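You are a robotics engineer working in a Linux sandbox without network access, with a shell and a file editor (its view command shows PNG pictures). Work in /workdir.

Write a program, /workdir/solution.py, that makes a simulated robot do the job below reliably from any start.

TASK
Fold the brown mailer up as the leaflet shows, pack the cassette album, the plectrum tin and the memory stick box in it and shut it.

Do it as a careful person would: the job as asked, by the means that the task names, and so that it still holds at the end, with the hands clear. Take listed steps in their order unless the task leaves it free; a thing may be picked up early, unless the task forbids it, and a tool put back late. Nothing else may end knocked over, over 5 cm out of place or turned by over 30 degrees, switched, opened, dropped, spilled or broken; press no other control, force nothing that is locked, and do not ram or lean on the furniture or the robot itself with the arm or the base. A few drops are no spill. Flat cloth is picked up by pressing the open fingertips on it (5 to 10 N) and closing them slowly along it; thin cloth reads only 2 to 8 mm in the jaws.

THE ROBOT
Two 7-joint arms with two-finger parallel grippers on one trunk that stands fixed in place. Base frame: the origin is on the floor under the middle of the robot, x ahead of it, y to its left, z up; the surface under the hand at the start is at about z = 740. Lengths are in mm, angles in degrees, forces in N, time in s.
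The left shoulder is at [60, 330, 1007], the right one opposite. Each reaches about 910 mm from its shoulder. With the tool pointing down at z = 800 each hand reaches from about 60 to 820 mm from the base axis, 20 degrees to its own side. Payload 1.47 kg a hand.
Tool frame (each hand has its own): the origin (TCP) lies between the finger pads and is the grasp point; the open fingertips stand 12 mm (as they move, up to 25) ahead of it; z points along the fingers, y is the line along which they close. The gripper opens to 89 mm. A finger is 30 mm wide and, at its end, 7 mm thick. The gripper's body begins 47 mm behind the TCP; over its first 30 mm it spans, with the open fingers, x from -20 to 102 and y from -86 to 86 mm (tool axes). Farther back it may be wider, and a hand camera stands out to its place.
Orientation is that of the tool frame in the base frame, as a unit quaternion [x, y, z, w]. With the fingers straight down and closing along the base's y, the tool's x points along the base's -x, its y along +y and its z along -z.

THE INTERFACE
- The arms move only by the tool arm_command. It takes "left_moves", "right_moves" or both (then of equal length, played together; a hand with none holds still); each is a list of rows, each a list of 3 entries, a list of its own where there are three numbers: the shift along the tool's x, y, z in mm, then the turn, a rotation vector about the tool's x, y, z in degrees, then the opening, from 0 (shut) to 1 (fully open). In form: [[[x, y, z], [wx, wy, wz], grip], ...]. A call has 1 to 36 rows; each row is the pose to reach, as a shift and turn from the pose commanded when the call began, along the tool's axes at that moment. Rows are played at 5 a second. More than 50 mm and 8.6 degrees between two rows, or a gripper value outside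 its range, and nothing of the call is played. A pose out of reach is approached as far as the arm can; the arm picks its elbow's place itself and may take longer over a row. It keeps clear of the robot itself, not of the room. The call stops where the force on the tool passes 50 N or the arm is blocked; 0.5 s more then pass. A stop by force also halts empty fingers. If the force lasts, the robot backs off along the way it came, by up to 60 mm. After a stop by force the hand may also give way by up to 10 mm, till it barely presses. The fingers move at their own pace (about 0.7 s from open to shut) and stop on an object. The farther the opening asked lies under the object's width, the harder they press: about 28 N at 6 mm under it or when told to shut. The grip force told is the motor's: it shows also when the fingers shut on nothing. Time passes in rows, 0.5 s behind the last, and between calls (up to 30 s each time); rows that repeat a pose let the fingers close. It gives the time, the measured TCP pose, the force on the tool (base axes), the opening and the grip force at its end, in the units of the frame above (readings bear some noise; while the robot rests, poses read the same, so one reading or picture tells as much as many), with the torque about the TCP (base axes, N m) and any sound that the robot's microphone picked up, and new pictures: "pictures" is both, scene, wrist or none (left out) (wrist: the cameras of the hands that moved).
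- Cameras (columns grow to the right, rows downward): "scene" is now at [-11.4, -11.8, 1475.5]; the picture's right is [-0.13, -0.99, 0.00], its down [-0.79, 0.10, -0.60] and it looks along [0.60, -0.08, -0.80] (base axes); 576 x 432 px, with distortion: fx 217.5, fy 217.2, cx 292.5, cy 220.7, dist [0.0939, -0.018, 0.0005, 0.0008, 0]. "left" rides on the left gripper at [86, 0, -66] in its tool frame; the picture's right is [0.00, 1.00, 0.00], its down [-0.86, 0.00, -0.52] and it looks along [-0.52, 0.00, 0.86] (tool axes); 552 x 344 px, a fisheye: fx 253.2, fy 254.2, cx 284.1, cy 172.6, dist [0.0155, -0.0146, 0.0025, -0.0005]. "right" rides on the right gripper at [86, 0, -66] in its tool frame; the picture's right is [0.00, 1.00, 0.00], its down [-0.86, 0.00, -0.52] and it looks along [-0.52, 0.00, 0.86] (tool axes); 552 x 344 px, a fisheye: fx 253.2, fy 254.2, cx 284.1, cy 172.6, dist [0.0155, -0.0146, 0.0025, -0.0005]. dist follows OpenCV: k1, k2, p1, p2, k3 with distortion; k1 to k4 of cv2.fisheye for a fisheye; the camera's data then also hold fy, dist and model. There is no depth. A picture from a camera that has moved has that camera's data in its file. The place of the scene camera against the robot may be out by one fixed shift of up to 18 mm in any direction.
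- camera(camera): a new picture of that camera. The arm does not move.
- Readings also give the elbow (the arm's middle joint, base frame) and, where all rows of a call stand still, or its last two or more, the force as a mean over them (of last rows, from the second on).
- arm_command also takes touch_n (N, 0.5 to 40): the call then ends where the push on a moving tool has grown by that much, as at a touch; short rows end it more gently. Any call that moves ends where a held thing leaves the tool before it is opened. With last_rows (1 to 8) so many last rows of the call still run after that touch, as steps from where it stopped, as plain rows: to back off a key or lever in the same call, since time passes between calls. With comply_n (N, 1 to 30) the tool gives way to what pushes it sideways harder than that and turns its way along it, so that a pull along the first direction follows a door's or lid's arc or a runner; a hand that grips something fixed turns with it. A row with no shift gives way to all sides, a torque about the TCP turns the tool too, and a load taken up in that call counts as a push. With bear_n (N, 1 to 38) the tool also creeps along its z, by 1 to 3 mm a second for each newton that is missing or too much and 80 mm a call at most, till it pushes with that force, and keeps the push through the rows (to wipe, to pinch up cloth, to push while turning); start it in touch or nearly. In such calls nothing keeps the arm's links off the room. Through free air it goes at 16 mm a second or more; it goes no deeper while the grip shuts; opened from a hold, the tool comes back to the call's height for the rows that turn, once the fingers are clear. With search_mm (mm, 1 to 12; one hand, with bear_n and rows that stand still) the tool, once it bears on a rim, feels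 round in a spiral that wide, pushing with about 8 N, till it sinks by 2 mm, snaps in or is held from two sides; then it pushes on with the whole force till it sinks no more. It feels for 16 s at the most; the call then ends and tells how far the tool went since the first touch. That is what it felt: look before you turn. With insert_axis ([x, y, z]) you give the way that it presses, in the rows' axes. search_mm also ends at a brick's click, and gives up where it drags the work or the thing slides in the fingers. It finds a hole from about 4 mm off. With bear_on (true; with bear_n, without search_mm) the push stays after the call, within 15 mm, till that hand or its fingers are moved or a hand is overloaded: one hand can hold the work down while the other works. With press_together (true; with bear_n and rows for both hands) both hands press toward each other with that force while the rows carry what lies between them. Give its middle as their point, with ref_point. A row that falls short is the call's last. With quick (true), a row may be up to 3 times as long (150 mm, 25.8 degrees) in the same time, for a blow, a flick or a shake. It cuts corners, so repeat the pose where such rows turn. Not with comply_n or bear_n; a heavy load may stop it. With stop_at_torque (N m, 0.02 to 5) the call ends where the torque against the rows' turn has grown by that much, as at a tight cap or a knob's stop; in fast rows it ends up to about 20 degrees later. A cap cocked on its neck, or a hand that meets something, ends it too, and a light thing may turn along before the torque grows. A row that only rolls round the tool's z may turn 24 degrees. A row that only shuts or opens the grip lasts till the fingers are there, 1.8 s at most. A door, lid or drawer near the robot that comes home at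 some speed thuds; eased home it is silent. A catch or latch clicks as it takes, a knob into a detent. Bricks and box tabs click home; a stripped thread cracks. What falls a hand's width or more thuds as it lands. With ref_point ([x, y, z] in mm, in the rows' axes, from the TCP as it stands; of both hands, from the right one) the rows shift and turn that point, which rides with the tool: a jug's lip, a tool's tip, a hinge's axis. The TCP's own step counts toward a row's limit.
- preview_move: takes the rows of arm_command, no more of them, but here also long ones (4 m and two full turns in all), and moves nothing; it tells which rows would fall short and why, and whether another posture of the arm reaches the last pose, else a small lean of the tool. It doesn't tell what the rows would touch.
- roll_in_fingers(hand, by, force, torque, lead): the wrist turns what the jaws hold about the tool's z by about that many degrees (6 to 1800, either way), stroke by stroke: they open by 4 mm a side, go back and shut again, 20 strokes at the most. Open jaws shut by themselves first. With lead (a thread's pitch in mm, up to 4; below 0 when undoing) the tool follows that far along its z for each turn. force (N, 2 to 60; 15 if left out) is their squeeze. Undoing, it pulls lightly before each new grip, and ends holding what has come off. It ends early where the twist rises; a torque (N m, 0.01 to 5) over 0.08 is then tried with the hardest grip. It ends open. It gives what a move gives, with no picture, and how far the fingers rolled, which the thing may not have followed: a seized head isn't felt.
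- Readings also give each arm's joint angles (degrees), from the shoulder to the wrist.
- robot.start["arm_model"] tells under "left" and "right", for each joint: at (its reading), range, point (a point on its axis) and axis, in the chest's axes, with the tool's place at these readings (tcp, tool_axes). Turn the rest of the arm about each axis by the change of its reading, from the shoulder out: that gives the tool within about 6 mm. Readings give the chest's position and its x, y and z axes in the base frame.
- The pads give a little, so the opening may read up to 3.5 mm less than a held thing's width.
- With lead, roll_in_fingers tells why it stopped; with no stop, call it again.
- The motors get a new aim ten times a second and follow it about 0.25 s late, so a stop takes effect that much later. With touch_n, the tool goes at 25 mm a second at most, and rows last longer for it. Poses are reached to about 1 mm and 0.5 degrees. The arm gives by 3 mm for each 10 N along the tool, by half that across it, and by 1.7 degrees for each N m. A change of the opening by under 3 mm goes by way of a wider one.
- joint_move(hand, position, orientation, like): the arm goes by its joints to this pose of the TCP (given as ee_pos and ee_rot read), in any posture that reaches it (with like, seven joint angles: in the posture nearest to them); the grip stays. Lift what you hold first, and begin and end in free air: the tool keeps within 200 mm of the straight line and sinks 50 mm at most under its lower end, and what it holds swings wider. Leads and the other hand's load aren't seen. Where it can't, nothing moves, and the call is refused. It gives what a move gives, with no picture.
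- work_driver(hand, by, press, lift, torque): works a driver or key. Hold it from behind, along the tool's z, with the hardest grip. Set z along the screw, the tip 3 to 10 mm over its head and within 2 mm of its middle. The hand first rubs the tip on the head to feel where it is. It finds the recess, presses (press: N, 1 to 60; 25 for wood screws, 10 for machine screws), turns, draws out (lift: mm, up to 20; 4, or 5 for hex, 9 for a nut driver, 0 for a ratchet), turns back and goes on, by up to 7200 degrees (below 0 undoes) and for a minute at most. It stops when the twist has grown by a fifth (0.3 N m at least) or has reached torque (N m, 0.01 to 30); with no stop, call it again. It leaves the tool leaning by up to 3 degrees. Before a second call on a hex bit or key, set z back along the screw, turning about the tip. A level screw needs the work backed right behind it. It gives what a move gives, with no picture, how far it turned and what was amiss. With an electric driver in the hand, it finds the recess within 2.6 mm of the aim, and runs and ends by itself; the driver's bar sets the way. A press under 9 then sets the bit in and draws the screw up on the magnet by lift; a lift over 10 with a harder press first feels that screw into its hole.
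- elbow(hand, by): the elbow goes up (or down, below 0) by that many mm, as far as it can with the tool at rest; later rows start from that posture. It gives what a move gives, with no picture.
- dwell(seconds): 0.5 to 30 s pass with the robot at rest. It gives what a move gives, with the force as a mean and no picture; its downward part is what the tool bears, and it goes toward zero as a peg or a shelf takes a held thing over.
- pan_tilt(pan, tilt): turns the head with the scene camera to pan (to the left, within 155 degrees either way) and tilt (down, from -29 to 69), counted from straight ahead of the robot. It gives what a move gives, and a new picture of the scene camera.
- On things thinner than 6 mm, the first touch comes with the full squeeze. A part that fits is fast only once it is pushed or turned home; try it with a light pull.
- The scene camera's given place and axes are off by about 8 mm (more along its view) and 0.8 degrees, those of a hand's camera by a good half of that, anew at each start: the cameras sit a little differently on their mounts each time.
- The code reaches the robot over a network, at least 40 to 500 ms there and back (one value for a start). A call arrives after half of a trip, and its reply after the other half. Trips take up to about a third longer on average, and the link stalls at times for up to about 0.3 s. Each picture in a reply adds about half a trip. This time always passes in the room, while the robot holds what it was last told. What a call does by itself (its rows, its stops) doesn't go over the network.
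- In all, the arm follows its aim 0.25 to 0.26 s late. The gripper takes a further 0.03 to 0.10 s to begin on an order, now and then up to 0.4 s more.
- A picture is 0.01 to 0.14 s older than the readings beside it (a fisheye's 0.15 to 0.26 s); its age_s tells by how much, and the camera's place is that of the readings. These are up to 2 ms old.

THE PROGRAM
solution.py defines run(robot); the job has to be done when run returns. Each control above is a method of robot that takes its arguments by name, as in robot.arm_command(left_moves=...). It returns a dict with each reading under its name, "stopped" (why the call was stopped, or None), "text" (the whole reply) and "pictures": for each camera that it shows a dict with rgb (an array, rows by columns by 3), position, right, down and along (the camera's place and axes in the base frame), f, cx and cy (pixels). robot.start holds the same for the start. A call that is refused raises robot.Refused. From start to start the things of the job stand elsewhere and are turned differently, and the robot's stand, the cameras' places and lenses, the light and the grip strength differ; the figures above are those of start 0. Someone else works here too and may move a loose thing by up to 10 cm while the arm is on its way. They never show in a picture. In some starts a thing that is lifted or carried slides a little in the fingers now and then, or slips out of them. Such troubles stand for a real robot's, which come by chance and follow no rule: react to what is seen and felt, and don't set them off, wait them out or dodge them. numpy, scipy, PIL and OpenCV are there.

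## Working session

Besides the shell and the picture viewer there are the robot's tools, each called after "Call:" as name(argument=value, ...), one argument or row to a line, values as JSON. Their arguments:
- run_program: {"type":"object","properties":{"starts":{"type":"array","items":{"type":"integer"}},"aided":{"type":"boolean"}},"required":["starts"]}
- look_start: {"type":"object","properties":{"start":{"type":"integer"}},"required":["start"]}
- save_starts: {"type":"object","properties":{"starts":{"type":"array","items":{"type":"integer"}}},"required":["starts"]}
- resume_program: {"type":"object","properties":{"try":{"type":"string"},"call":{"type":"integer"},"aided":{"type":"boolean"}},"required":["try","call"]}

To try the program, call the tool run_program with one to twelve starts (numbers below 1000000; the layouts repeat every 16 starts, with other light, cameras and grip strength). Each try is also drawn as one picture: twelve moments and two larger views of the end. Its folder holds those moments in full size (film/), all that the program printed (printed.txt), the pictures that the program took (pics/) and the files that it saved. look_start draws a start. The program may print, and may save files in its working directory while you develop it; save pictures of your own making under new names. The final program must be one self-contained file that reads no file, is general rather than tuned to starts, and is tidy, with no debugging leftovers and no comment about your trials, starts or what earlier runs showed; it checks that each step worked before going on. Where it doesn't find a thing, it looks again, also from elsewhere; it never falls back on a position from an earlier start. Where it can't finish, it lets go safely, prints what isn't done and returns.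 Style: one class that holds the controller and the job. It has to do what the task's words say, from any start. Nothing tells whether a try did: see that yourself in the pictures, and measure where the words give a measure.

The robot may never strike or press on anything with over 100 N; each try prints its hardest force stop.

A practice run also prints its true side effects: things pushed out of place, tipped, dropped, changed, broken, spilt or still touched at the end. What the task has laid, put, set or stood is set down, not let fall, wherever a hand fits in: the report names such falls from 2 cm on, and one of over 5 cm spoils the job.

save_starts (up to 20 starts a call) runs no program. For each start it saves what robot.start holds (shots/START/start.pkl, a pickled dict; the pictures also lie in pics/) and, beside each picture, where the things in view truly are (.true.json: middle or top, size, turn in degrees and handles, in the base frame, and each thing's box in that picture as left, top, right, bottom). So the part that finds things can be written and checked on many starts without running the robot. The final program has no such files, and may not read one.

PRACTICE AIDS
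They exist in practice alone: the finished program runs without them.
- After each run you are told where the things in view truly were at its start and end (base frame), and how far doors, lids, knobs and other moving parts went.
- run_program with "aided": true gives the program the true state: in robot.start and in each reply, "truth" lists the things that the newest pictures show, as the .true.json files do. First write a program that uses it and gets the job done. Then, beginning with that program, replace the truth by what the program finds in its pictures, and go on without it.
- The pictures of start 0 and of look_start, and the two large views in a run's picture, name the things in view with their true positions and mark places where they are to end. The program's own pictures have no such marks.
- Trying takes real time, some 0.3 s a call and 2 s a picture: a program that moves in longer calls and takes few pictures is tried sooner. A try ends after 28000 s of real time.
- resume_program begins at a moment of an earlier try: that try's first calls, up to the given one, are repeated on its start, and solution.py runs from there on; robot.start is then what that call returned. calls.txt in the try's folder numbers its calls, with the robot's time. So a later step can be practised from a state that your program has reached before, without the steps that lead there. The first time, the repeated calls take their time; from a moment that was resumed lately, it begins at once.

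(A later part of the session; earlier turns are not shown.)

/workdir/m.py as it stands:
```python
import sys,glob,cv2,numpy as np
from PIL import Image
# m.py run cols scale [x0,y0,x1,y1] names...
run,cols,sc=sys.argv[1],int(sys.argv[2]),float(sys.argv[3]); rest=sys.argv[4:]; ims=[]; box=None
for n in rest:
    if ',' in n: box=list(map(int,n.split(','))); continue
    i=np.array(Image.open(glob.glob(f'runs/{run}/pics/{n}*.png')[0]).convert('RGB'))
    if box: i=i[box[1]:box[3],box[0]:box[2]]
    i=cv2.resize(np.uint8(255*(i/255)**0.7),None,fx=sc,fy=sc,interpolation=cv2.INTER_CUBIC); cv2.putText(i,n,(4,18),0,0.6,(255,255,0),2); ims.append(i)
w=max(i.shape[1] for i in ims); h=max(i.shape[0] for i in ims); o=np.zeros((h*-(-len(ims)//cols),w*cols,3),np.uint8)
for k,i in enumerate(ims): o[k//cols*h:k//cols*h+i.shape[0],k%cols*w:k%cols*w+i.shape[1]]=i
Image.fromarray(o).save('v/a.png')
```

Call:
run_program(
  starts=[21,22,26,27,30,31,35,40],
)

```text
start 21: the program ran to its end; ended at 1255 s after 668 calls; force stops 0; side effects: none; picture: runs/093_start21/film.png
truly, at the start (base frame, mm): brown mailer middle [350.0, 21.0, 741.0], turned -108.0 degrees; cassette album middle [579.0, 330.0, 774.0], turned -32.0 degrees; brown mailer inside top [354.0, 19.0, 743.0], turned -108.0 degrees; plectrum tin middle [633.0, -265.0, 748.0], turned -140.0 degrees; memory stick box middle [424.0, -240.0, 748.0], turned 9.0 degrees; brown mailer left wall top middle [403.0, 179.0, 741.0], turned to 0.0 degrees (shut 90.0, open 0.0); brown mailer left outer wall middle [390.0, 140.0, 741.0], turned to -0.0 degrees (shut 90.0, open 0.0); brown mailer left inner wall middle [415.0, 217.0, 741.0], turned to 0.0 degrees (shut 90.0, open 0.0); brown mailer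 right back ear middle [404.0, -113.0, 741.0], turned to 0.0 degrees (shut 90.0, open 0.0); brown mailer left back ear middle [473.0, 96.0, 741.0], turned to 0.0 degrees (shut 90.0, open 0.0); brown mailer right lid wing middle [494.0, -137.0, 741.0], turned to 0.0 degrees (shut 90.0, open 0.0); brown mailer right wall top middle [298.0, -138.0, 741.0], turned to 0.0 degrees (shut 90.0, open 0.0); brown mailer right inner wall middle [286.0, -176.0, 741.0], turned to 0.0 degrees (shut 90.0, open 0.0); green-dot piano key middle [370.0, -341.0, 748.0], turned -88.0 degrees; brown mailer right outer wall middle [311.0, -99.0, 741.0], turned to -0.0 degrees (shut 90.0, open 0.0); brown mailer left front ear middle [297.0, 154.0, 741.0], turned to -0.0 degrees (shut 90.0, open 0.0)
truly, at the end (base frame, mm): brown mailer right wall top middle [399.0, -20.0, 816.0], turned to 93.6 degrees (shut 90.0, open 0.0); brown mailer left wall top middle [419.0, 149.0, 816.0], turned to 90.5 degrees (shut 90.0, open 0.0); brown mailer right outer wall middle [398.0, -23.0, 779.0], turned to 89.7 degrees (shut 90.0, open 0.0); brown mailer right lid wing middle [403.0, -11.0, 786.0], turned to 91.6 degrees (shut 90.0, open 0.0); brown mailer left outer wall middle [419.0, 153.0, 779.0], turned to 89.6 degrees (shut 90.0, open 0.0); brown mailer left inner wall middle [418.0, 146.0, 780.0], turned to 89.0 degrees (shut 90.0, open 0.0); green-dot piano key middle [370.0, -341.0, 748.0], turned -88.0 degrees; brown mailer lid middle [410.0, 65.0, 814.0], turned to 92.2 degrees (shut 90.0, open 0.0); microphone body middle [620.0, 490.0, 799.0], turned -90.0 degrees; black piano key middle [390.0, -392.0, 753.0], turned -89.0 degrees; yellow-dot piano key middle [540.0, -348.0, 748.0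], turned -90.0 degrees; microphone cradle middle [550.0, 540.0, 763.0], turned -90.0 degrees; brown mailer front wall middle [353.0, 72.0, 779.0], turned to 90.1 degrees (shut 90.0, open 0.0); red-dot piano key middle [370.0, -447.0, 748.0], turned -92.0 degrees; black piano key middle [560.0, -403.0, 753.0], turned -92.0 degrees; mesh grille middle [635.0, 560.0, 766.0], turned -90.0 degrees
truly, parts that move: brown mailer left wall top turns from 90 (shut) to 0 (open) degrees: 0 at the start, 0 to 91.3 on the way, 90.5 at the end; brown mailer left outer wall turns from 90 (shut) to 0 (open) degrees: -0 at the start, -0.2 to 90.4 on the way, 89.6 at the end; brown mailer left inner wall turns from 90 (shut) to 0 (open) degrees: 0 at the start, -0.1 to 121.7 on the way, 89 at the end; brown mailer right back ear turns from 90 (shut) to 0 (open) degrees: 0 at the start, -68.2 to 148.7 on the way, 89.5 at the end; brown mailer left back ear turns from 90 (shut) to 0 (open) degrees: 0 at the start, -67.9 to 139.8 on the way, 89.5 at the end; brown mailer right lid wing turns from 90 (shut) to 0 (open) degrees: 0 at the start, 0 to 163.7 on the way, 91.6 at the end; brown mailer right wall top turns from 90 (shut) to 0 (open) degrees: 0 at the start, 0 to 94.4 on the way, 93.6 at the end; brown mailer right inner wall turns from 90 (shut) to 0 (open) degrees: 0 at the start, -0.1 to 121.8 on the way, 101.8 at the end
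packing the plectrum tin: the fingers did not close on the thing
packing the cassette album: the thing slipped out of the fingers
The mailer is folded, packed and shut.

start 22: the program ran to its end; ended at 76 s after 28 calls; force stops 0; side effects: none; picture: runs/093_start22/film.png
truly, at the start (base frame, mm): brown mailer middle [539.0, 29.0, 741.0], turned -102.0 degrees; cassette album middle [694.0, 200.0, 774.0], turned -29.0 degrees; brown mailer inside top [543.0, 28.0, 743.0], turned -102.0 degrees; plectrum tin middle [468.0, -345.0, 748.0], turned 103.0 degrees; memory stick box middle [675.0, -238.0, 748.0], turned 62.0 degrees; brown mailer right inner wall middle [495.0, -174.0, 741.0], turned to 0.0 degrees (shut 90.0, open 0.0); brown mailer right wall top middle [503.0, -134.0, 741.0], turned to 0.0 degrees (shut 90.0, open 0.0); brown mailer left front ear middle [471.0, 156.0, 741.0], turned to -0.0 degrees (shut 90.0, open 0.0); brown mailer right outer wall middle [512.0, -94.0, 741.0], turned to -0.0 degrees (shut 90.0, open 0.0); brown mailer right back ear middle [606.0, -99.0, 741.0], turned to 0.0 degrees (shut 90.0, open 0.0); brown mailer front wall middle [447.0, 49.0, 741.0], turned to -0.0 degrees (shut 90.0, open 0.0); green-dot piano key middle [470.0, -440.0, 748.0], turned -88.0 degrees; brown mailer left outer wall middle [565.0, 152.0, 741.0], turned to -0.0 degrees (shut 90.0, open 0.0); brown mailer left wall top middle [574.0, 192.0, 741.0], turned to 0.0 degrees (shut 90.0, open 0.0); brown mailer right lid wing middle [698.0, -113.0, 741.0], turned to 0.0 degrees (shut 90.0, open 0.0); yellow-dot piano key middle [640.0, -448.0, 748.0], turned -90.0 degrees
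truly, at the end (base frame, mm): brown mailer middle [470.0, -12.0, 742.0], turned -100.0 degrees; cassette album middle [694.0, 200.0, 774.0], turned -29.0 degrees; brown mailer inside top [474.0, -13.0, 743.0], turned -100.0 degrees; plectrum tin middle [468.0, -345.0, 748.0], turned 103.0 degrees; memory stick box middle [675.0, -238.0, 748.0], turned 62.0 degrees; brown mailer left inner wall middle [506.0, 191.0, 742.0], turned to -0.0 degrees (shut 90.0, open 0.0); brown mailer right inner wall middle [434.0, -216.0, 742.0], turned to -0.0 degrees (shut 90.0, open 0.0); brown mailer left wall top middle [499.0, 152.0, 742.0], turned to 0.1 degrees (shut 90.0, open 0.0); brown mailer right wall top middle [441.0, -177.0, 742.0], turned to 0.4 degrees (shut 90.0, open 0.0); brown mailer left outer wall middle [492.0, 112.0, 742.0], turned to -0.0 degrees (shut 90.0, open 0.0); brown mailer right outer wall middle [448.0, -137.0, 742.0], turned to 0.0 degrees (shut 90.0, open 0.0); green-dot piano key middle [470.0, -440.0, 748.0], turned -88.0 degrees; brown mailer left back ear middle [580.0, 80.0, 742.0], turned to 0.0 degrees (shut 90.0, open 0.0); brown mailer right back ear middle [542.0, -137.0, 742.0], turned to 0.0 degrees (shut 90.0, open 0.0); microphone body middle [720.0, 390.0, 799.0], turned -90.0 degrees; brown mailer right front ear middle [359.0, -105.0, 742.0], turned to 0.0 degrees (shut 90.0, open 0.0)
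truly, parts that move: brown mailer right inner wall turns from 90 (shut) to 0 (open) degrees: 0 at the start, 0 to 0 on the way, -0 at the end; brown mailer right wall top turns from 90 (shut) to 0 (open) degrees: 0 at the start, 0 to 0.4 on the way, 0.4 at the end; brown mailer left front ear turns from 90 (shut) to 0 (open) degrees: -0 at the start, -0 to -0 on the way, 0 at the end; brown mailer right outer wall turns from 90 (shut) to 0 (open) degrees: -0 at the start, -0 to -0 on the way, 0 at the end; brown mailer right back ear turns from 90 (shut) to 0 (open) degrees: 0 at the start, 0 to 0 on the way, 0 at the end; brown mailer front wall turns from 90 (shut) to 0 (open) degrees: -0 at the start, -0 to -0 on the way, 0 at the end; brown mailer left outer wall turns from 90 (shut) to 0 (open) degrees: -0 at the start, -0 to -0 on the way, -0 at the end; brown mailer left wall top turns from 90 (shut) to 0 (open) degrees: 0 at the start, 0 to 0.1 on the way, 0.1 at the end
Stopped, as the mailer is not to be seen. Not done: lay the blank ready, fold the mailer up, pack the plectrum tin, pack the memory stick box, pack the cassette album, shut the mailer.

start 26: the program ran to its end; ended at 1569 s after 741 calls; force stops 0; side effects: none; picture: runs/093_start26/film.png
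truly, at the start (base frame, mm): brown mailer middle [539.0, 55.0, 741.0], turned -124.0 degrees; cassette album middle [699.0, 277.0, 774.0], turned -21.0 degrees; brown mailer inside top [542.0, 53.0, 743.0], turned -124.0 degrees; plectrum tin middle [468.0, -276.0, 748.0], turned 135.0 degrees; memory stick box middle [604.0, -242.0, 748.0], turned 58.0 degrees; brown mailer front wall middle [461.0, 107.0, 741.0], turned to -0.0 degrees (shut 90.0, open 0.0); brown mailer right lid wing middle [635.0, -136.0, 741.0], turned to 0.0 degrees (shut 90.0, open 0.0); brown mailer left front ear middle [523.0, 198.0, 741.0], turned to -0.0 degrees (shut 90.0, open 0.0); brown mailer right back ear middle [555.0, -88.0, 741.0], turned to 0.0 degrees (shut 90.0, open 0.0); brown mailer right front ear middle [401.0, 15.0, 741.0], turned to -0.0 degrees (shut 90.0, open 0.0); brown mailer right inner wall middle [424.0, -117.0, 741.0], turned to 0.0 degrees (shut 90.0, open 0.0); brown mailer right wall top middle [446.0, -84.0, 741.0], turned to 0.0 degrees (shut 90.0, open 0.0); brown mailer left outer wall middle [609.0, 159.0, 741.0], turned to -0.0 degrees (shut 90.0, open 0.0); brown mailer right outer wall middle [469.0, -50.0, 741.0], turned to -0.0 degrees (shut 90.0, open 0.0); yellow-dot piano key middle [640.0, -398.0, 748.0], turned -90.0 degrees; green-dot piano key middle [470.0, -390.0, 748.0], turned -88.0 degrees
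truly, at the end (base frame, mm): brown mailer middle [463.0, 53.0, 741.0], turned -95.0 degrees; cassette album middle [695.0, 277.0, 774.0], turned -21.0 degrees; brown mailer inside top [467.0, 52.0, 743.0], turned -95.0 degrees; plectrum tin middle [452.0, 53.0, 751.0], turned 174.0 degrees; memory stick box middle [459.0, 52.0, 767.0], turned 85.0 degrees; brown mailer right lid wing middle [561.0, -34.0, 851.0], turned to 89.8 degrees (shut 90.0, open 0.0); brown mailer right wall top middle [455.0, -32.0, 817.0], turned to 87.9 degrees (shut 90.0, open 0.0); brown mailer left lid wing middle [575.0, 120.0, 851.0], turned to 90.1 degrees (shut 90.0, open 0.0); brown mailer left wall top middle [470.0, 138.0, 817.0], turned to 80.1 degrees (shut 90.0, open 0.0); brown mailer right outer wall middle [454.0, -35.0, 779.0], turned to 89.6 degrees (shut 90.0, open 0.0); brown mailer left outer wall middle [471.0, 141.0, 779.0], turned to 89.7 degrees (shut 90.0, open 0.0); brown mailer right inner wall middle [455.0, -28.0, 780.0], turned to 91.6 degrees (shut 90.0, open 0.0); brown mailer right front ear middle [420.0, -29.0, 780.0], turned to 89.5 degrees (shut 90.0, open 0.0); brown mailer left inner wall middle [470.0, 134.0, 781.0], turned to 99.2 degrees (shut 90.0, open 0.0); brown mailer left front ear middle [436.0, 141.0, 780.0], turned to 89.5 degrees (shut 90.0, open 0.0); green-dot piano key middle [470.0, -390.0, 748.0], turned -88.0 degrees
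truly, parts that move: brown mailer front wall turns from 90 (shut) to 0 (open) degrees: -0 at the start, -0 to 148.5 on the way, 84.8 at the end; brown mailer right lid wing turns from 90 (shut) to 0 (open) degrees: 0 at the start, 0 to 164.7 on the way, 89.8 at the end; brown mailer left front ear turns from 90 (shut) to 0 (open) degrees: -0 at the start, -27.8 to 140.4 on the way, 89.5 at the end; brown mailer right back ear turns from 90 (shut) to 0 (open) degrees: 0 at the start, -67.5 to 148.9 on the way, 89.5 at the end; brown mailer right front ear turns from 90 (shut) to 0 (open) degrees: -0 at the start, -27.8 to 135.5 on the way, 89.5 at the end; brown mailer right inner wall turns from 90 (shut) to 0 (open) degrees: 0 at the start, -0.1 to 110 on the way, 91.6 at the end; brown mailer right wall top turns from 90 (shut) to 0 (open) degrees: 0 at the start, 0 to 89 on the way, 87.9 at the end; brown mailer left outer wall turns from 90 (shut) to 0 (open) degrees: -0 at the start, -0.2 to 90.3 on the way, 89.7 at the end
Stopped, as the cassette album is not in the box. Not done: pack the cassette album, shut the mailer.

start 27: the program ran to its end; ended at 851 s after 462 calls; force stops 0; side effects: none; picture: runs/093_start27/film.png
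truly, at the start (base frame, mm): brown mailer middle [495.0, 123.0, 741.0], turned -66.0 degrees; cassette album middle [624.0, 366.0, 774.0], turned -32.0 degrees; brown mailer inside top [499.0, 125.0, 743.0], turned -66.0 degrees; plectrum tin middle [563.0, -237.0, 748.0], turned 140.0 degrees; memory stick box middle [466.0, -198.0, 748.0], turned 44.0 degrees; brown mailer left outer wall middle [443.0, 238.0, 741.0], turned to -0.0 degrees (shut 90.0, open 0.0); brown mailer left wall top middle [426.0, 275.0, 741.0], turned to 0.0 degrees (shut 90.0, open 0.0); brown mailer left back ear middle [534.0, 262.0, 741.0], turned to 0.0 degrees (shut 90.0, open 0.0); brown mailer left inner wall middle [410.0, 312.0, 741.0], turned to 0.0 degrees (shut 90.0, open 0.0); brown mailer left front ear middle [366.0, 185.0, 741.0], turned to -0.0 degrees (shut 90.0, open 0.0); brown mailer back wall middle [581.0, 162.0, 741.0], turned to -0.0 degrees (shut 90.0, open 0.0); brown mailer right front ear middle [457.0, -16.0, 741.0], turned to -0.0 degrees (shut 90.0, open 0.0); brown mailer left lid wing middle [621.0, 296.0, 741.0], turned to 0.0 degrees (shut 90.0, open 0.0); brown mailer front wall middle [410.0, 84.0, 741.0], turned to -0.0 degrees (shut 90.0, open 0.0); brown mailer right inner wall middle [581.0, -65.0, 741.0], turned to 0.0 degrees (shut 90.0, open 0.0); brown mailer right wall top middle [565.0, -29.0, 741.0], turned to 0.0 degrees (shut 90.0, open 0.0)
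truly, at the end (base frame, mm): brown mailer middle [443.0, 108.0, 741.0], turned -75.0 degrees; cassette album middle [624.0, 366.0, 774.0], turned -32.0 degrees; brown mailer inside top [447.0, 109.0, 743.0], turned -75.0 degrees; plectrum tin middle [563.0, -237.0, 748.0], turned 140.0 degrees; memory stick box middle [465.0, -202.0, 748.0], turned 44.0 degrees; brown mailer left inner wall middle [404.0, 255.0, 790.0], turned to 93.2 degrees (shut 90.0, open 0.0); brown mailer left lid wing middle [548.0, 215.0, 836.0], turned to 90.0 degrees (shut 90.0, open 0.0); brown mailer right inner wall middle [497.0, -93.0, 742.0], turned to -0.2 degrees (shut 90.0, open 0.0); brown mailer right lid wing middle [587.0, 66.0, 836.0], turned to 89.8 degrees (shut 90.0, open 0.0); brown mailer left back ear middle [458.0, 205.0, 782.0], turned to 78.6 degrees (shut 90.0, open 0.0); brown mailer right wall top middle [486.0, -54.0, 742.0], turned to 0.6 degrees (shut 90.0, open 0.0); brown mailer right back ear middle [503.0, 34.0, 782.0], turned to 86.9 degrees (shut 90.0, open 0.0); brown mailer right front ear middle [432.0, 12.0, 780.0], turned to 78.6 degrees (shut 90.0, open 0.0); brown mailer left front ear middle [386.0, 184.0, 780.0], turned to 81.3 degrees (shut 90.0, open 0.0); brown mailer left outer wall middle [411.0, 229.0, 748.0], turned to 9.7 degrees (shut 90.0, open 0.0); brown mailer right outer wall middle [476.0, -14.0, 742.0], turned to 0.0 degrees (shut 90.0, open 0.0)
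truly, parts that move: brown mailer left outer wall turns from 90 (shut) to 0 (open) degrees: -0 at the start, -0.3 to 30.7 on the way, 9.7 at the end; brown mailer left wall top turns from 90 (shut) to 0 (open) degrees: 0 at the start, 0 to 26 on the way, 12.3 at the end; brown mailer left back ear turns from 90 (shut) to 0 (open) degrees: 0 at the start, -64.7 to 140.2 on the way, 78.6 at the end; brown mailer left inner wall turns from 90 (shut) to 0 (open) degrees: 0 at the start, -0.1 to 154.6 on the way, 93.2 at the end; brown mailer left front ear turns from 90 (shut) to 0 (open) degrees: -0 at the start, -27.8 to 141.1 on the way, 81.3 at the end; brown mailer back wall turns from 90 (shut) to 0 (open) degrees: -0 at the start, -0.1 to 157.1 on the way, 78.7 at the end; brown mailer right front ear turns from 90 (shut) to 0 (open) degrees: -0 at the start, -27.8 to 136.3 on the way, 78.6 at the end; brown mailer left lid wing turns from 90 (shut) to 0 (open) degrees: 0 at the start, 0 to 163.1 on the way, 90 at the end
Stopped, as rolling the left wall did not work. Not done: fold the mailer up, pack the plectrum tin, pack the memory stick box, pack the cassette album, shut the mailer.

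start 30: the program ran to its end; ended at 1451 s after 712 calls; force stops 0; side effects: none; picture: runs/093_start30/film.png
truly, at the start (base frame, mm): brown mailer middle [479.0, -59.0, 741.0], turned -74.0 degrees; cassette album middle [657.0, 246.0, 774.0], turned -42.0 degrees; brown mailer inside top [482.0, -58.0, 743.0], turned -74.0 degrees; plectrum tin middle [677.0, -274.0, 748.0], turned -96.0 degrees; memory stick box middle [436.0, -316.0, 748.0], turned 82.0 degrees; brown mailer left wall top middle [432.0, 101.0, 741.0], turned to 0.0 degrees (shut 90.0, open 0.0); brown mailer left inner wall middle [420.0, 140.0, 741.0], turned to 0.0 degrees (shut 90.0, open 0.0); brown mailer left outer wall middle [443.0, 62.0, 741.0], turned to -0.0 degrees (shut 90.0, open 0.0); brown mailer left back ear middle [536.0, 73.0, 741.0], turned to 0.0 degrees (shut 90.0, open 0.0); green-dot piano key middle [420.0, -440.0, 748.0], turned -88.0 degrees; brown mailer left front ear middle [359.0, 21.0, 741.0], turned to -0.0 degrees (shut 90.0, open 0.0); brown mailer right inner wall middle [537.0, -257.0, 741.0], turned to 0.0 degrees (shut 90.0, open 0.0); black piano key middle [440.0, -492.0, 753.0], turned -89.0 degrees; brown mailer right wall top middle [526.0, -219.0, 741.0], turned to 0.0 degrees (shut 90.0, open 0.0); brown mailer right front ear middle [421.0, -191.0, 741.0], turned to -0.0 degrees (shut 90.0, open 0.0); brown mailer left lid wing middle [627.0, 94.0, 741.0], turned to 0.0 degrees (shut 90.0, open 0.0)
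truly, at the end (base frame, mm): brown mailer right wall top middle [411.0, -86.0, 816.0], turned to 94.8 degrees (shut 90.0, open 0.0); brown mailer left wall top middle [425.0, 84.0, 816.0], turned to 93.2 degrees (shut 90.0, open 0.0); brown mailer right outer wall middle [410.0, -89.0, 779.0], turned to 89.7 degrees (shut 90.0, open 0.0); brown mailer left outer wall middle [425.0, 87.0, 779.0], turned to 89.7 degrees (shut 90.0, open 0.0); brown mailer right inner wall middle [411.0, -83.0, 779.0], turned to 85.5 degrees (shut 90.0, open 0.0); brown mailer left inner wall middle [424.0, 80.0, 779.0], turned to 86.3 degrees (shut 90.0, open 0.0); green-dot piano key middle [420.0, -440.0, 748.0], turned -88.0 degrees; brown mailer lid middle [419.0, -1.0, 814.0], turned to 92.1 degrees (shut 90.0, open 0.0); microphone body middle [670.0, 390.0, 799.0], turned -90.0 degrees; microphone cradle middle [600.0, 440.0, 763.0], turned -90.0 degrees; black piano key middle [440.0, -492.0, 753.0], turned -89.0 degrees; brown mailer front wall middle [361.0, 4.0, 779.0], turned to 90.2 degrees (shut 90.0, open 0.0); yellow-dot piano key middle [590.0, -448.0, 748.0], turned -90.0 degrees; red-dot piano key middle [420.0, -547.0, 748.0], turned -92.0 degrees; mesh grille middle [685.0, 460.0, 766.0], turned -90.0 degrees; black piano key middle [610.0, -503.0, 753.0], turned -92.0 degrees
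truly, parts that move: brown mailer left wall top turns from 90 (shut) to 0 (open) degrees: 0 at the start, 0 to 94.1 on the way, 93.2 at the end; brown mailer left inner wall turns from 90 (shut) to 0 (open) degrees: 0 at the start, -0.1 to 122.2 on the way, 86.3 at the end; brown mailer left outer wall turns from 90 (shut) to 0 (open) degrees: -0 at the start, -0.3 to 90.4 on the way, 89.7 at the end; brown mailer left back ear turns from 90 (shut) to 0 (open) degrees: 0 at the start, -64 to 141.1 on the way, 89.5 at the end; brown mailer left front ear turns from 90 (shut) to 0 (open) degrees: -0 at the start, -27.8 to 140.3 on the way, 89.5 at the end; brown mailer right inner wall turns from 90 (shut) to 0 (open) degrees: 0 at the start, -0.1 to 100.1 on the way, 85.5 at the end; brown mailer right wall top turns from 90 (shut) to 0 (open) degrees: 0 at the start, 0 to 94.8 on the way, 94.8 at the end; brown mailer right front ear turns from 90 (shut) to 0 (open) degrees: -0 at the start, -27.8 to 137.5 on the way, 89.5 at the end
packing the cassette album: the thing slipped out of the fingers
The mailer is folded, packed and shut.

start 31: the program ran to its end; ended at 1510 s after 788 calls; force stops 0; side effects: none; picture: runs/093_start31/film.png
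truly, at the start (base frame, mm): brown mailer middle [395.0, 49.0, 741.0], turned -95.0 degrees; cassette album middle [602.0, 230.0, 774.0], turned -5.0 degrees; brown mailer inside top [399.0, 49.0, 743.0], turned -95.0 degrees; plectrum tin middle [535.0, -210.0, 748.0], turned -44.0 degrees; memory stick box middle [308.0, -288.0, 748.0], turned 180.0 degrees; brown mailer right inner wall middle [378.0, -157.0, 741.0], turned to 0.0 degrees (shut 90.0, open 0.0); yellow-dot piano key middle [490.0, -398.0, 748.0], turned -90.0 degrees; brown mailer right wall top middle [382.0, -117.0, 741.0], turned to 0.0 degrees (shut 90.0, open 0.0); brown mailer right back ear middle [479.0, -68.0, 741.0], turned to 0.0 degrees (shut 90.0, open 0.0); brown mailer left back ear middle [496.0, 152.0, 741.0], turned to 0.0 degrees (shut 90.0, open 0.0); brown mailer left outer wall middle [405.0, 175.0, 741.0], turned to -0.0 degrees (shut 90.0, open 0.0); brown mailer left wall top middle [408.0, 215.0, 741.0], turned to 0.0 degrees (shut 90.0, open 0.0); brown mailer left inner wall middle [412.0, 256.0, 741.0], turned to 0.0 degrees (shut 90.0, open 0.0); brown mailer right lid wing middle [572.0, -70.0, 741.0], turned to 0.0 degrees (shut 90.0, open 0.0); brown mailer right outer wall middle [385.0, -77.0, 741.0], turned to -0.0 degrees (shut 90.0, open 0.0); black piano key middle [510.0, -453.0, 753.0], turned -92.0 degrees
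truly, at the end (base frame, mm): brown mailer middle [415.0, -1.0, 741.0], turned -81.0 degrees; brown mailer right wall top middle [427.0, -85.0, 816.0], turned to 93.4 degrees (shut 90.0, open 0.0); brown mailer left wall top middle [402.0, 84.0, 816.0], turned to 93.7 degrees (shut 90.0, open 0.0); brown mailer right outer wall middle [428.0, -88.0, 779.0], turned to 89.7 degrees (shut 90.0, open 0.0); brown mailer left outer wall middle [401.0, 87.0, 779.0], turned to 89.7 degrees (shut 90.0, open 0.0); brown mailer right inner wall middle [427.0, -81.0, 779.0], turned to 86.1 degrees (shut 90.0, open 0.0); brown mailer left inner wall middle [402.0, 80.0, 779.0], turned to 85.8 degrees (shut 90.0, open 0.0); yellow-dot piano key middle [490.0, -398.0, 748.0], turned -90.0 degrees; brown mailer lid middle [416.0, -1.0, 814.0], turned to 91.9 degrees (shut 90.0, open 0.0); black piano key middle [510.0, -453.0, 753.0], turned -92.0 degrees; green-dot piano key middle [320.0, -391.0, 748.0], turned -88.0 degrees; microphone body middle [570.0, 440.0, 799.0], turned -90.0 degrees; black piano key middle [340.0, -442.0, 753.0], turned -89.0 degrees; brown mailer front wall middle [359.0, -9.0, 779.0], turned to 89.9 degrees (shut 90.0, open 0.0); microphone cradle middle [500.0, 490.0, 763.0], turned -90.0 degrees; purple-dot piano key middle [490.0, -500.0, 748.0], turned -88.0 degrees
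truly, parts that move: brown mailer right inner wall turns from 90 (shut) to 0 (open) degrees: 0 at the start, -0.1 to 122.4 on the way, 86.1 at the end; brown mailer right wall top turns from 90 (shut) to 0 (open) degrees: 0 at the start, 0 to 94.2 on the way, 93.4 at the end; brown mailer right back ear turns from 90 (shut) to 0 (open) degrees: 0 at the start, -64.6 to 145.8 on the way, 89.5 at the end; brown mailer left back ear turns from 90 (shut) to 0 (open) degrees: 0 at the start, -64.6 to 138.5 on the way, 89.5 at the end; brown mailer left outer wall turns from 90 (shut) to 0 (open) degrees: -0 at the start, -0.3 to 90.4 on the way, 89.7 at the end; brown mailer left wall top turns from 90 (shut) to 0 (open) degrees: 0 at the start, 0 to 94.6 on the way, 93.7 at the end; brown mailer left inner wall turns from 90 (shut) to 0 (open) degrees: 0 at the start, -0.1 to 123.1 on the way, 85.8 at the end; brown mailer right lid wing turns from 90 (shut) to 0 (open) degrees: 0 at the start, 0 to 164.4 on the way, 90.1 at the end
looking for the cassette album: a place is out of the reach of the left arm
The mailer is folded, packed and shut.

start 35: the program ran to its end; ended at 1314 s after 716 calls; force stops 0; side effects: none; picture: runs/093_start35/film.png
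truly, at the start (base frame, mm): brown mailer middle [375.0, 81.0, 741.0], turned -78.0 degrees; cassette album middle [490.0, 367.0, 774.0], turned -24.0 degrees; brown mailer inside top [379.0, 82.0, 743.0], turned -78.0 degrees; plectrum tin middle [305.0, -125.0, 748.0], turned 96.0 degrees; memory stick box middle [640.0, -194.0, 748.0], turned 30.0 degrees; brown mailer left lid wing middle [535.0, 222.0, 741.0], turned to 0.0 degrees (shut 90.0, open 0.0); microphone body middle [620.0, 490.0, 799.0], turned -90.0 degrees; brown mailer right inner wall middle [417.0, -122.0, 741.0], turned to 0.0 degrees (shut 90.0, open 0.0); brown mailer left back ear middle [443.0, 208.0, 741.0], turned to 0.0 degrees (shut 90.0, open 0.0); brown mailer right wall top middle [409.0, -82.0, 741.0], turned to 0.0 degrees (shut 90.0, open 0.0); brown mailer right outer wall middle [401.0, -42.0, 741.0], turned to -0.0 degrees (shut 90.0, open 0.0); microphone cradle middle [550.0, 540.0, 763.0], turned -90.0 degrees; brown mailer lid middle [558.0, 119.0, 741.0], turned to -0.0 degrees (shut 90.0, open 0.0); brown mailer left inner wall middle [333.0, 284.0, 741.0], turned to 0.0 degrees (shut 90.0, open 0.0); brown mailer left wall top middle [341.0, 244.0, 741.0], turned to 0.0 degrees (shut 90.0, open 0.0); brown mailer right back ear middle [488.0, -8.0, 741.0], turned to 0.0 degrees (shut 90.0, open 0.0)
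truly, at the end (base frame, mm): brown mailer middle [408.0, 77.0, 741.0], turned -82.0 degrees; cassette album middle [371.0, 262.0, 774.0], turned -80.0 degrees; brown mailer inside top [412.0, 77.0, 743.0], turned -82.0 degrees; plectrum tin middle [401.0, 76.0, 751.0], turned -172.0 degrees; memory stick box middle [405.0, 77.0, 767.0], turned 98.0 degrees; brown mailer right lid wing middle [525.0, 15.0, 848.0], turned to 89.9 degrees (shut 90.0, open 0.0); brown mailer right wall top middle [420.0, -7.0, 817.0], turned to 79.3 degrees (shut 90.0, open 0.0); brown mailer left wall top middle [397.0, 161.0, 817.0], turned to 86.1 degrees (shut 90.0, open 0.0); brown mailer left lid wing middle [505.0, 168.0, 848.0], turned to 90.1 degrees (shut 90.0, open 0.0); brown mailer right outer wall middle [420.0, -11.0, 779.0], turned to 89.7 degrees (shut 90.0, open 0.0); brown mailer left outer wall middle [396.0, 165.0, 779.0], turned to 89.6 degrees (shut 90.0, open 0.0); brown mailer right inner wall middle [419.0, -4.0, 781.0], turned to 100.1 degrees (shut 90.0, open 0.0); brown mailer left inner wall middle [397.0, 158.0, 780.0], turned to 93.3 degrees (shut 90.0, open 0.0); brown mailer right front ear middle [386.0, -12.0, 780.0], turned to 89.5 degrees (shut 90.0, open 0.0); brown mailer left front ear middle [362.0, 157.0, 780.0], turned to 89.5 degrees (shut 90.0, open 0.0); green-dot piano key middle [370.0, -341.0, 748.0], turned -88.0 degrees
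truly, parts that move: brown mailer left lid wing turns from 90 (shut) to 0 (open) degrees: 0 at the start, 0 to 162.9 on the way, 90.1 at the end; brown mailer right inner wall turns from 90 (shut) to 0 (open) degrees: 0 at the start, -0.1 to 122.1 on the way, 100.1 at the end; brown mailer left back ear turns from 90 (shut) to 0 (open) degrees: 0 at the start, -67.4 to 141 on the way, 89.5 at the end; brown mailer right wall top turns from 90 (shut) to 0 (open) degrees: 0 at the start, 0 to 80.3 on the way, 79.3 at the end; brown mailer right outer wall turns from 90 (shut) to 0 (open) degrees: -0 at the start, -0.3 to 90.4 on the way, 89.7 at the end; brown mailer lid turns from 90 (shut) to 0 (open) degrees: -0 at the start, -135.2 to 0.1 on the way, -86.8 at the end; brown mailer left inner wall turns from 90 (shut) to 0 (open) degrees: 0 at the start, -0.1 to 121.8 on the way, 93.3 at the end; brown mailer left wall top turns from 90 (shut) to 0 (open) degrees: 0 at the start, 0 to 87.2 on the way, 86.1 at the end
packing the cassette album: the thing slipped out of the fingers
packing the cassette album: the thing slipped out of the fingers
packing the cassette album: the thing slipped out of the fingers
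Stopped, as the cassette album is not in the box. Not done: pack the cassette album, shut the mailer.

start 40: the program ran to its end; ended at 1448 s after 689 calls; force stops 0; side effects: none; picture: runs/093_start40/film.png
truly, at the start (base frame, mm): brown mailer middle [560.0, 9.0, 741.0], turned -110.0 degrees; cassette album middle [771.0, 167.0, 774.0], turned -42.0 degrees; brown mailer inside top [564.0, 7.0, 743.0], turned -110.0 degrees; plectrum tin middle [746.0, -285.0, 748.0], turned 20.0 degrees; memory stick box middle [620.0, -357.0, 748.0], turned -141.0 degrees; brown mailer right inner wall middle [490.0, -186.0, 741.0], turned to 0.0 degrees (shut 90.0, open 0.0); brown mailer front wall middle [472.0, 40.0, 741.0], turned to -0.0 degrees (shut 90.0, open 0.0); brown mailer right wall top middle [504.0, -148.0, 741.0], turned to 0.0 degrees (shut 90.0, open 0.0); brown mailer left front ear middle [511.0, 144.0, 741.0], turned to -0.0 degrees (shut 90.0, open 0.0); brown mailer right front ear middle [436.0, -64.0, 741.0], turned to -0.0 degrees (shut 90.0, open 0.0); brown mailer right outer wall middle [517.0, -110.0, 741.0], turned to -0.0 degrees (shut 90.0, open 0.0); green-dot piano key middle [520.0, -440.0, 748.0], turned -88.0 degrees; brown mailer left outer wall middle [603.0, 127.0, 741.0], turned to -0.0 degrees (shut 90.0, open 0.0); brown mailer right back ear middle [610.0, -127.0, 741.0], turned to 0.0 degrees (shut 90.0, open 0.0); brown mailer left wall top middle [617.0, 166.0, 741.0], turned to 0.0 degrees (shut 90.0, open 0.0); black piano key middle [540.0, -492.0, 753.0], turned -89.0 degrees
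truly, at the end (base frame, mm): cassette album middle [601.0, 186.0, 774.0], turned -71.0 degrees; brown mailer right wall top middle [512.0, -135.0, 816.0], turned to 93.5 degrees (shut 90.0, open 0.0); brown mailer left wall top middle [514.0, 35.0, 816.0], turned to 93.7 degrees (shut 90.0, open 0.0); brown mailer left outer wall middle [514.0, 39.0, 779.0], turned to 89.7 degrees (shut 90.0, open 0.0); brown mailer right outer wall middle [512.0, -139.0, 779.0], turned to 89.7 degrees (shut 90.0, open 0.0); brown mailer right lid wing middle [515.0, -126.0, 786.0], turned to 91.8 degrees (shut 90.0, open 0.0); brown mailer right inner wall middle [512.0, -131.0, 779.0], turned to 86.0 degrees (shut 90.0, open 0.0); green-dot piano key middle [520.0, -440.0, 748.0], turned -88.0 degrees; black piano key middle [540.0, -492.0, 753.0], turned -89.0 degrees; brown mailer lid middle [513.0, -50.0, 814.0], turned to 91.5 degrees (shut 90.0, open 0.0); yellow-dot piano key middle [690.0, -448.0, 748.0], turned -90.0 degrees; brown mailer front wall middle [456.0, -50.0, 779.0], turned to 89.5 degrees (shut 90.0, open 0.0); red-dot piano key middle [520.0, -547.0, 748.0], turned -92.0 degrees; black piano key middle [710.0, -503.0, 753.0], turned -92.0 degrees; microphone body middle [770.0, 390.0, 799.0], turned -90.0 degrees; microphone cradle middle [700.0, 440.0, 763.0], turned -90.0 degrees
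truly, parts that move: brown mailer right inner wall turns from 90 (shut) to 0 (open) degrees: 0 at the start, -0.1 to 122.1 on the way, 86 at the end; brown mailer front wall turns from 90 (shut) to 0 (open) degrees: -0 at the start, -0 to 148.5 on the way, 89.5 at the end; brown mailer right wall top turns from 90 (shut) to 0 (open) degrees: 0 at the start, 0 to 94.4 on the way, 93.5 at the end; brown mailer left front ear turns from 90 (shut) to 0 (open) degrees: -0 at the start, -27.8 to 142.1 on the way, 89.5 at the end; brown mailer right front ear turns from 90 (shut) to 0 (open) degrees: -0 at the start, -27.8 to 135.6 on the way, 89.5 at the end; brown mailer right outer wall turns from 90 (shut) to 0 (open) degrees: -0 at the start, -0.3 to 90.4 on the way, 89.7 at the end; brown mailer left outer wall turns from 90 (shut) to 0 (open) degrees: -0 at the start, -0.2 to 90.4 on the way, 89.7 at the end; brown mailer right back ear turns from 90 (shut) to 0 (open) degrees: 0 at the start, -67.1 to 146.8 on the way, 89.5 at the end
packing the cassette album: the thing slipped out of the fingers
The mailer is folded, packed and shut.
```

```bash
cd /workdir; cut -c1-160 runs/093_start22/log.txt; for s in 26 35 40; do echo == $s; sed -n '/packed memory/,$p' runs/093_start$s/log.txt | grep -v "orange 17" | cut -c1-130 | head -34; done
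```

```text
3   seen scene orange 69 69/69 [-202.3  112.6    0. ]
3   seen scene orange 17 47/36 [-220.   128.7    0. ]
3 place [ 544.4   13.8 -103.4] [454.4 -36.2 -97.4] 1.8 10
Stopped, as the mailer is not to be seen. Not done: lay the blank ready, fold the mailer up, pack the plectrum tin, pack the memory stick box, pack the cassette
== 26
522 packed memory stick box 2560
526   seen scene orange 69 70/71 [-246.6  219.3    0. ]
530   seen left orange 69 73/60 [-246.9  217.9    0. ]
532   seen left orange 69 66/77 [-247.2  218.1    0. ]
535 picked 17.1 21.7 [-0.1  0.   0.1]
536 carried 17.1 [-0.3  1.1 -1.3]
540 down 17.4 [-0.4  0.1  1. ] 16.8
541 firmer 16.9 [0.7 0.2 0.5] 16.8
546 down 18.0 [-1.1 -1.5 -0.8] 16.8
547 firmer 17.6 [-0.9 -1.4  1.7] 16.8
551 down 0.7 [0.4 0.2 0.8] 16.8
557 packed cassette album 0
561   seen scene orange 69 68/73 [-243.8  219.3    0. ]
565   seen left orange 69 73/91 [-244.7  218.8    0. ]
567   seen left orange 69 73/83 [-244.9  218.8    0. ]
570 picked 17.1 23.5 [0.3 0.2 0.2]
571 carried 17.1 [-0.1 -0.  -0.9]
575 down 17.6 [-0.1 -0.2  1.3] 16.7
576 firmer 17.2 [ 0.2 -0.7 -0.3] 16.7
581 down 17.6 [-0.8 -0.6  0.2] 16.7
582 firmer 17.4 [ 0.2 -0.7  0.9] 16.7
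586 down 1.1 [-0.1 -1.   0.1] 16.7
592 packed cassette album 0
596   seen scene orange 69 69/74 [-242.5  219.8    0. ]
600   seen left orange 69 79/63 [-243.5  218.4    0. ]
602   seen left orange 69 81/78 [-243.5  218.2    0. ]
605 picked 16.8 22.5 [-0.2 -0.1  0.2]
606 carried 16.8 [0. 0. 0.]
610 down 15.0 [ 0.6 -0.1  1.2] 16.8
611 firmer 14.8 [-0.7 -1.   0.7] 16.8
616 down 15.1 [ 0.1 -1.5  0.8] 16.8
617 firmer 14.9 [ 1.7 -0.8  2. ] 16.8
621 down -0.7 [-0.3  0.4  0.6] 16.8
627 packed cassette album 0
== 35
514 packed memory stick box 1608
518   seen scene orange 69 70/92 [-272.9  116.7    0. ]
522   seen left orange 69 71/67 [-276.1  122.9    0. ]
526   seen left orange 69 69/84 [-275.7  121.1    0. ]
529 picked 17.1 24.9 [-0.1 -0.3  0.1]
530 carried 17.1 [ 0.9  0.1 -1.1]
534 down 17.8 [-0.1 -0.3  0.2] 17.1
535 firmer 17.7 [0.7 0.2 0.3] 16.6
540 down 17.3 [ 0.1 -1.1 -1.1] 16.6
541 firmer 16.0 [-0.3 -0.6  0.7] 16.6
  ! 543 heard: thud
packing the cassette album: the thing slipped out of the fingers
555 packed cassette album 0
559   seen scene orange 69 71/84 [-199.7   15.9    0. ]
563   seen left orange 69 77/49 [-200.3   18.7    0. ]
565   seen left orange 69 74/82 [-200.    18.9    0. ]
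568 picked 17.3 24.1 [ 0.2 -0.2  0.2]
569 carried 17.3 [ 0.3  0.1 -0.3]
573 down 15.3 [ 0.1 -0.5  0.8] 16.7
574 firmer 15.4 [-0.2  0.2  0.4] 16.7
579 down 15.4 [-1.  -1.   0.1] 16.7
580 firmer 14.8 [ 0.2 -0.8  0.3] 16.7
584 down 0.8 [-0.2 -0.4  1.3] 16.7
590 packed cassette album 0
594   seen scene orange 69 72/87 [-199.8   15.1    0. ]
598   seen left orange 69 84/59 [-202.2   17.5    0. ]
600   seen left orange 69 79/65 [-201.9   17.2    0. ]
603 picked 17.1 21.8 [0.  0.2 0.3]
packing the cassette album: the thing slipped out of the fingers
616 packed cassette album 0
620   seen scene orange 69 73/78 [-198.8   19.1    0. ]
624   seen left orange 69 74/31 [-200.5   19.4    0. ]
626   seen left orange 69 67/61 [-201.2   18.8    0. ]
629 picked 17.3 21.8 [-0.2  0.1 -0.1]
== 40
519 packed memory stick box 1428
523   seen scene orange 69 64/74 [-213.3  258.9    0. ]
527   seen left orange 69 87/52 [-214.3  261.     0. ]
529   seen left orange 69 75/78 [-214.5  261.     0. ]
532 picked 17.1 21.0 [ 0.1 -0.   0.1]
533 carried 17.1 [-0.1 -0.5 -0.2]
538 down 13.3 [-0.1 -1.3 -0.5] 16.9
539 firmer 12.9 [-0.2 -0.5  0.4] 16.9
544 down 14.8 [-0.9 -0.2 -0.5] 16.9
545 firmer 14.5 [-0.4 -1.1  0.5] 16.9
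  ! 547 heard: thud
packing the cassette album: the thing slipped out of the fingers
558 packed cassette album 392
558 hand 1 9.9 13.9
579 pinch 3.3 [1.8 0.6 0.1]
580 raised [2.2 1.9 0.7]
586 LOOK t=1229 q=0.37 [513.4 -45.9 -90.2] b=91 l=-65
592 pinch 2.6 [ 1.3  0.3 -0.2]
593 raised [ 2.3  1.  -0.4]
599 LOOK t=1255 q=0.38 [514.  -47.  -90.1] b=92 l=-40
605 pinch 2.7 [0.2 0.7 0.1]
606 peak [-2.3  1.7  2.1] [-3.2  0.5 24. ]
607 returned [ 0.   0.1 -0. ] [-3.   0.6 23.6]
613 LOOK t=1288 q=0.39 [514.2 -48.3 -90.7] l=-35 fp=65
619 led [ 0.2 -2.1  1. ] [ 24.9 -14.2  95.3]
620 down [-0.  -0.3  1.7] [ 24.8 -37.1  67.6]
626 pressed [ 0.1 -0.4  7.9] [ 26.2 -39.5  61.6]
635 LOOK t=1349 q=0.47 [513.9 -49.9 -90.2] l=88 fp=88
644 squeezed [ 1.2  5.4 -0.2] [29.3 71.  69.9] [-0.8 -5.3  1.5] [ 28.1 -70.5  67.8]
652 LOOK t=1382 q=0.49 [515.7 -49.9 -90.1] f=90 b=90 l=92
681 tops [-0.4  0.6 31.4] [81.7  0.  77.3] [ 0.6 -0.1 32.4] [-82.   -0.7  77.1]
689 LOOK t=1446 q=0.49 [513.6 -49.3 -90.3] l=92
The mailer is folded, packed and shut.
```

```bash
cd /workdir; ls runs/093_start22/pics | grep png | tr '\n' ' '; python3 m.py 093_start22 2 1.3 $(ls runs/093_start22/pics | grep scene.png | sed 's/.png//')
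```

```text
000_left.png 000_right.png 000_scene.png 005_scene.png 034_scene.png 
```

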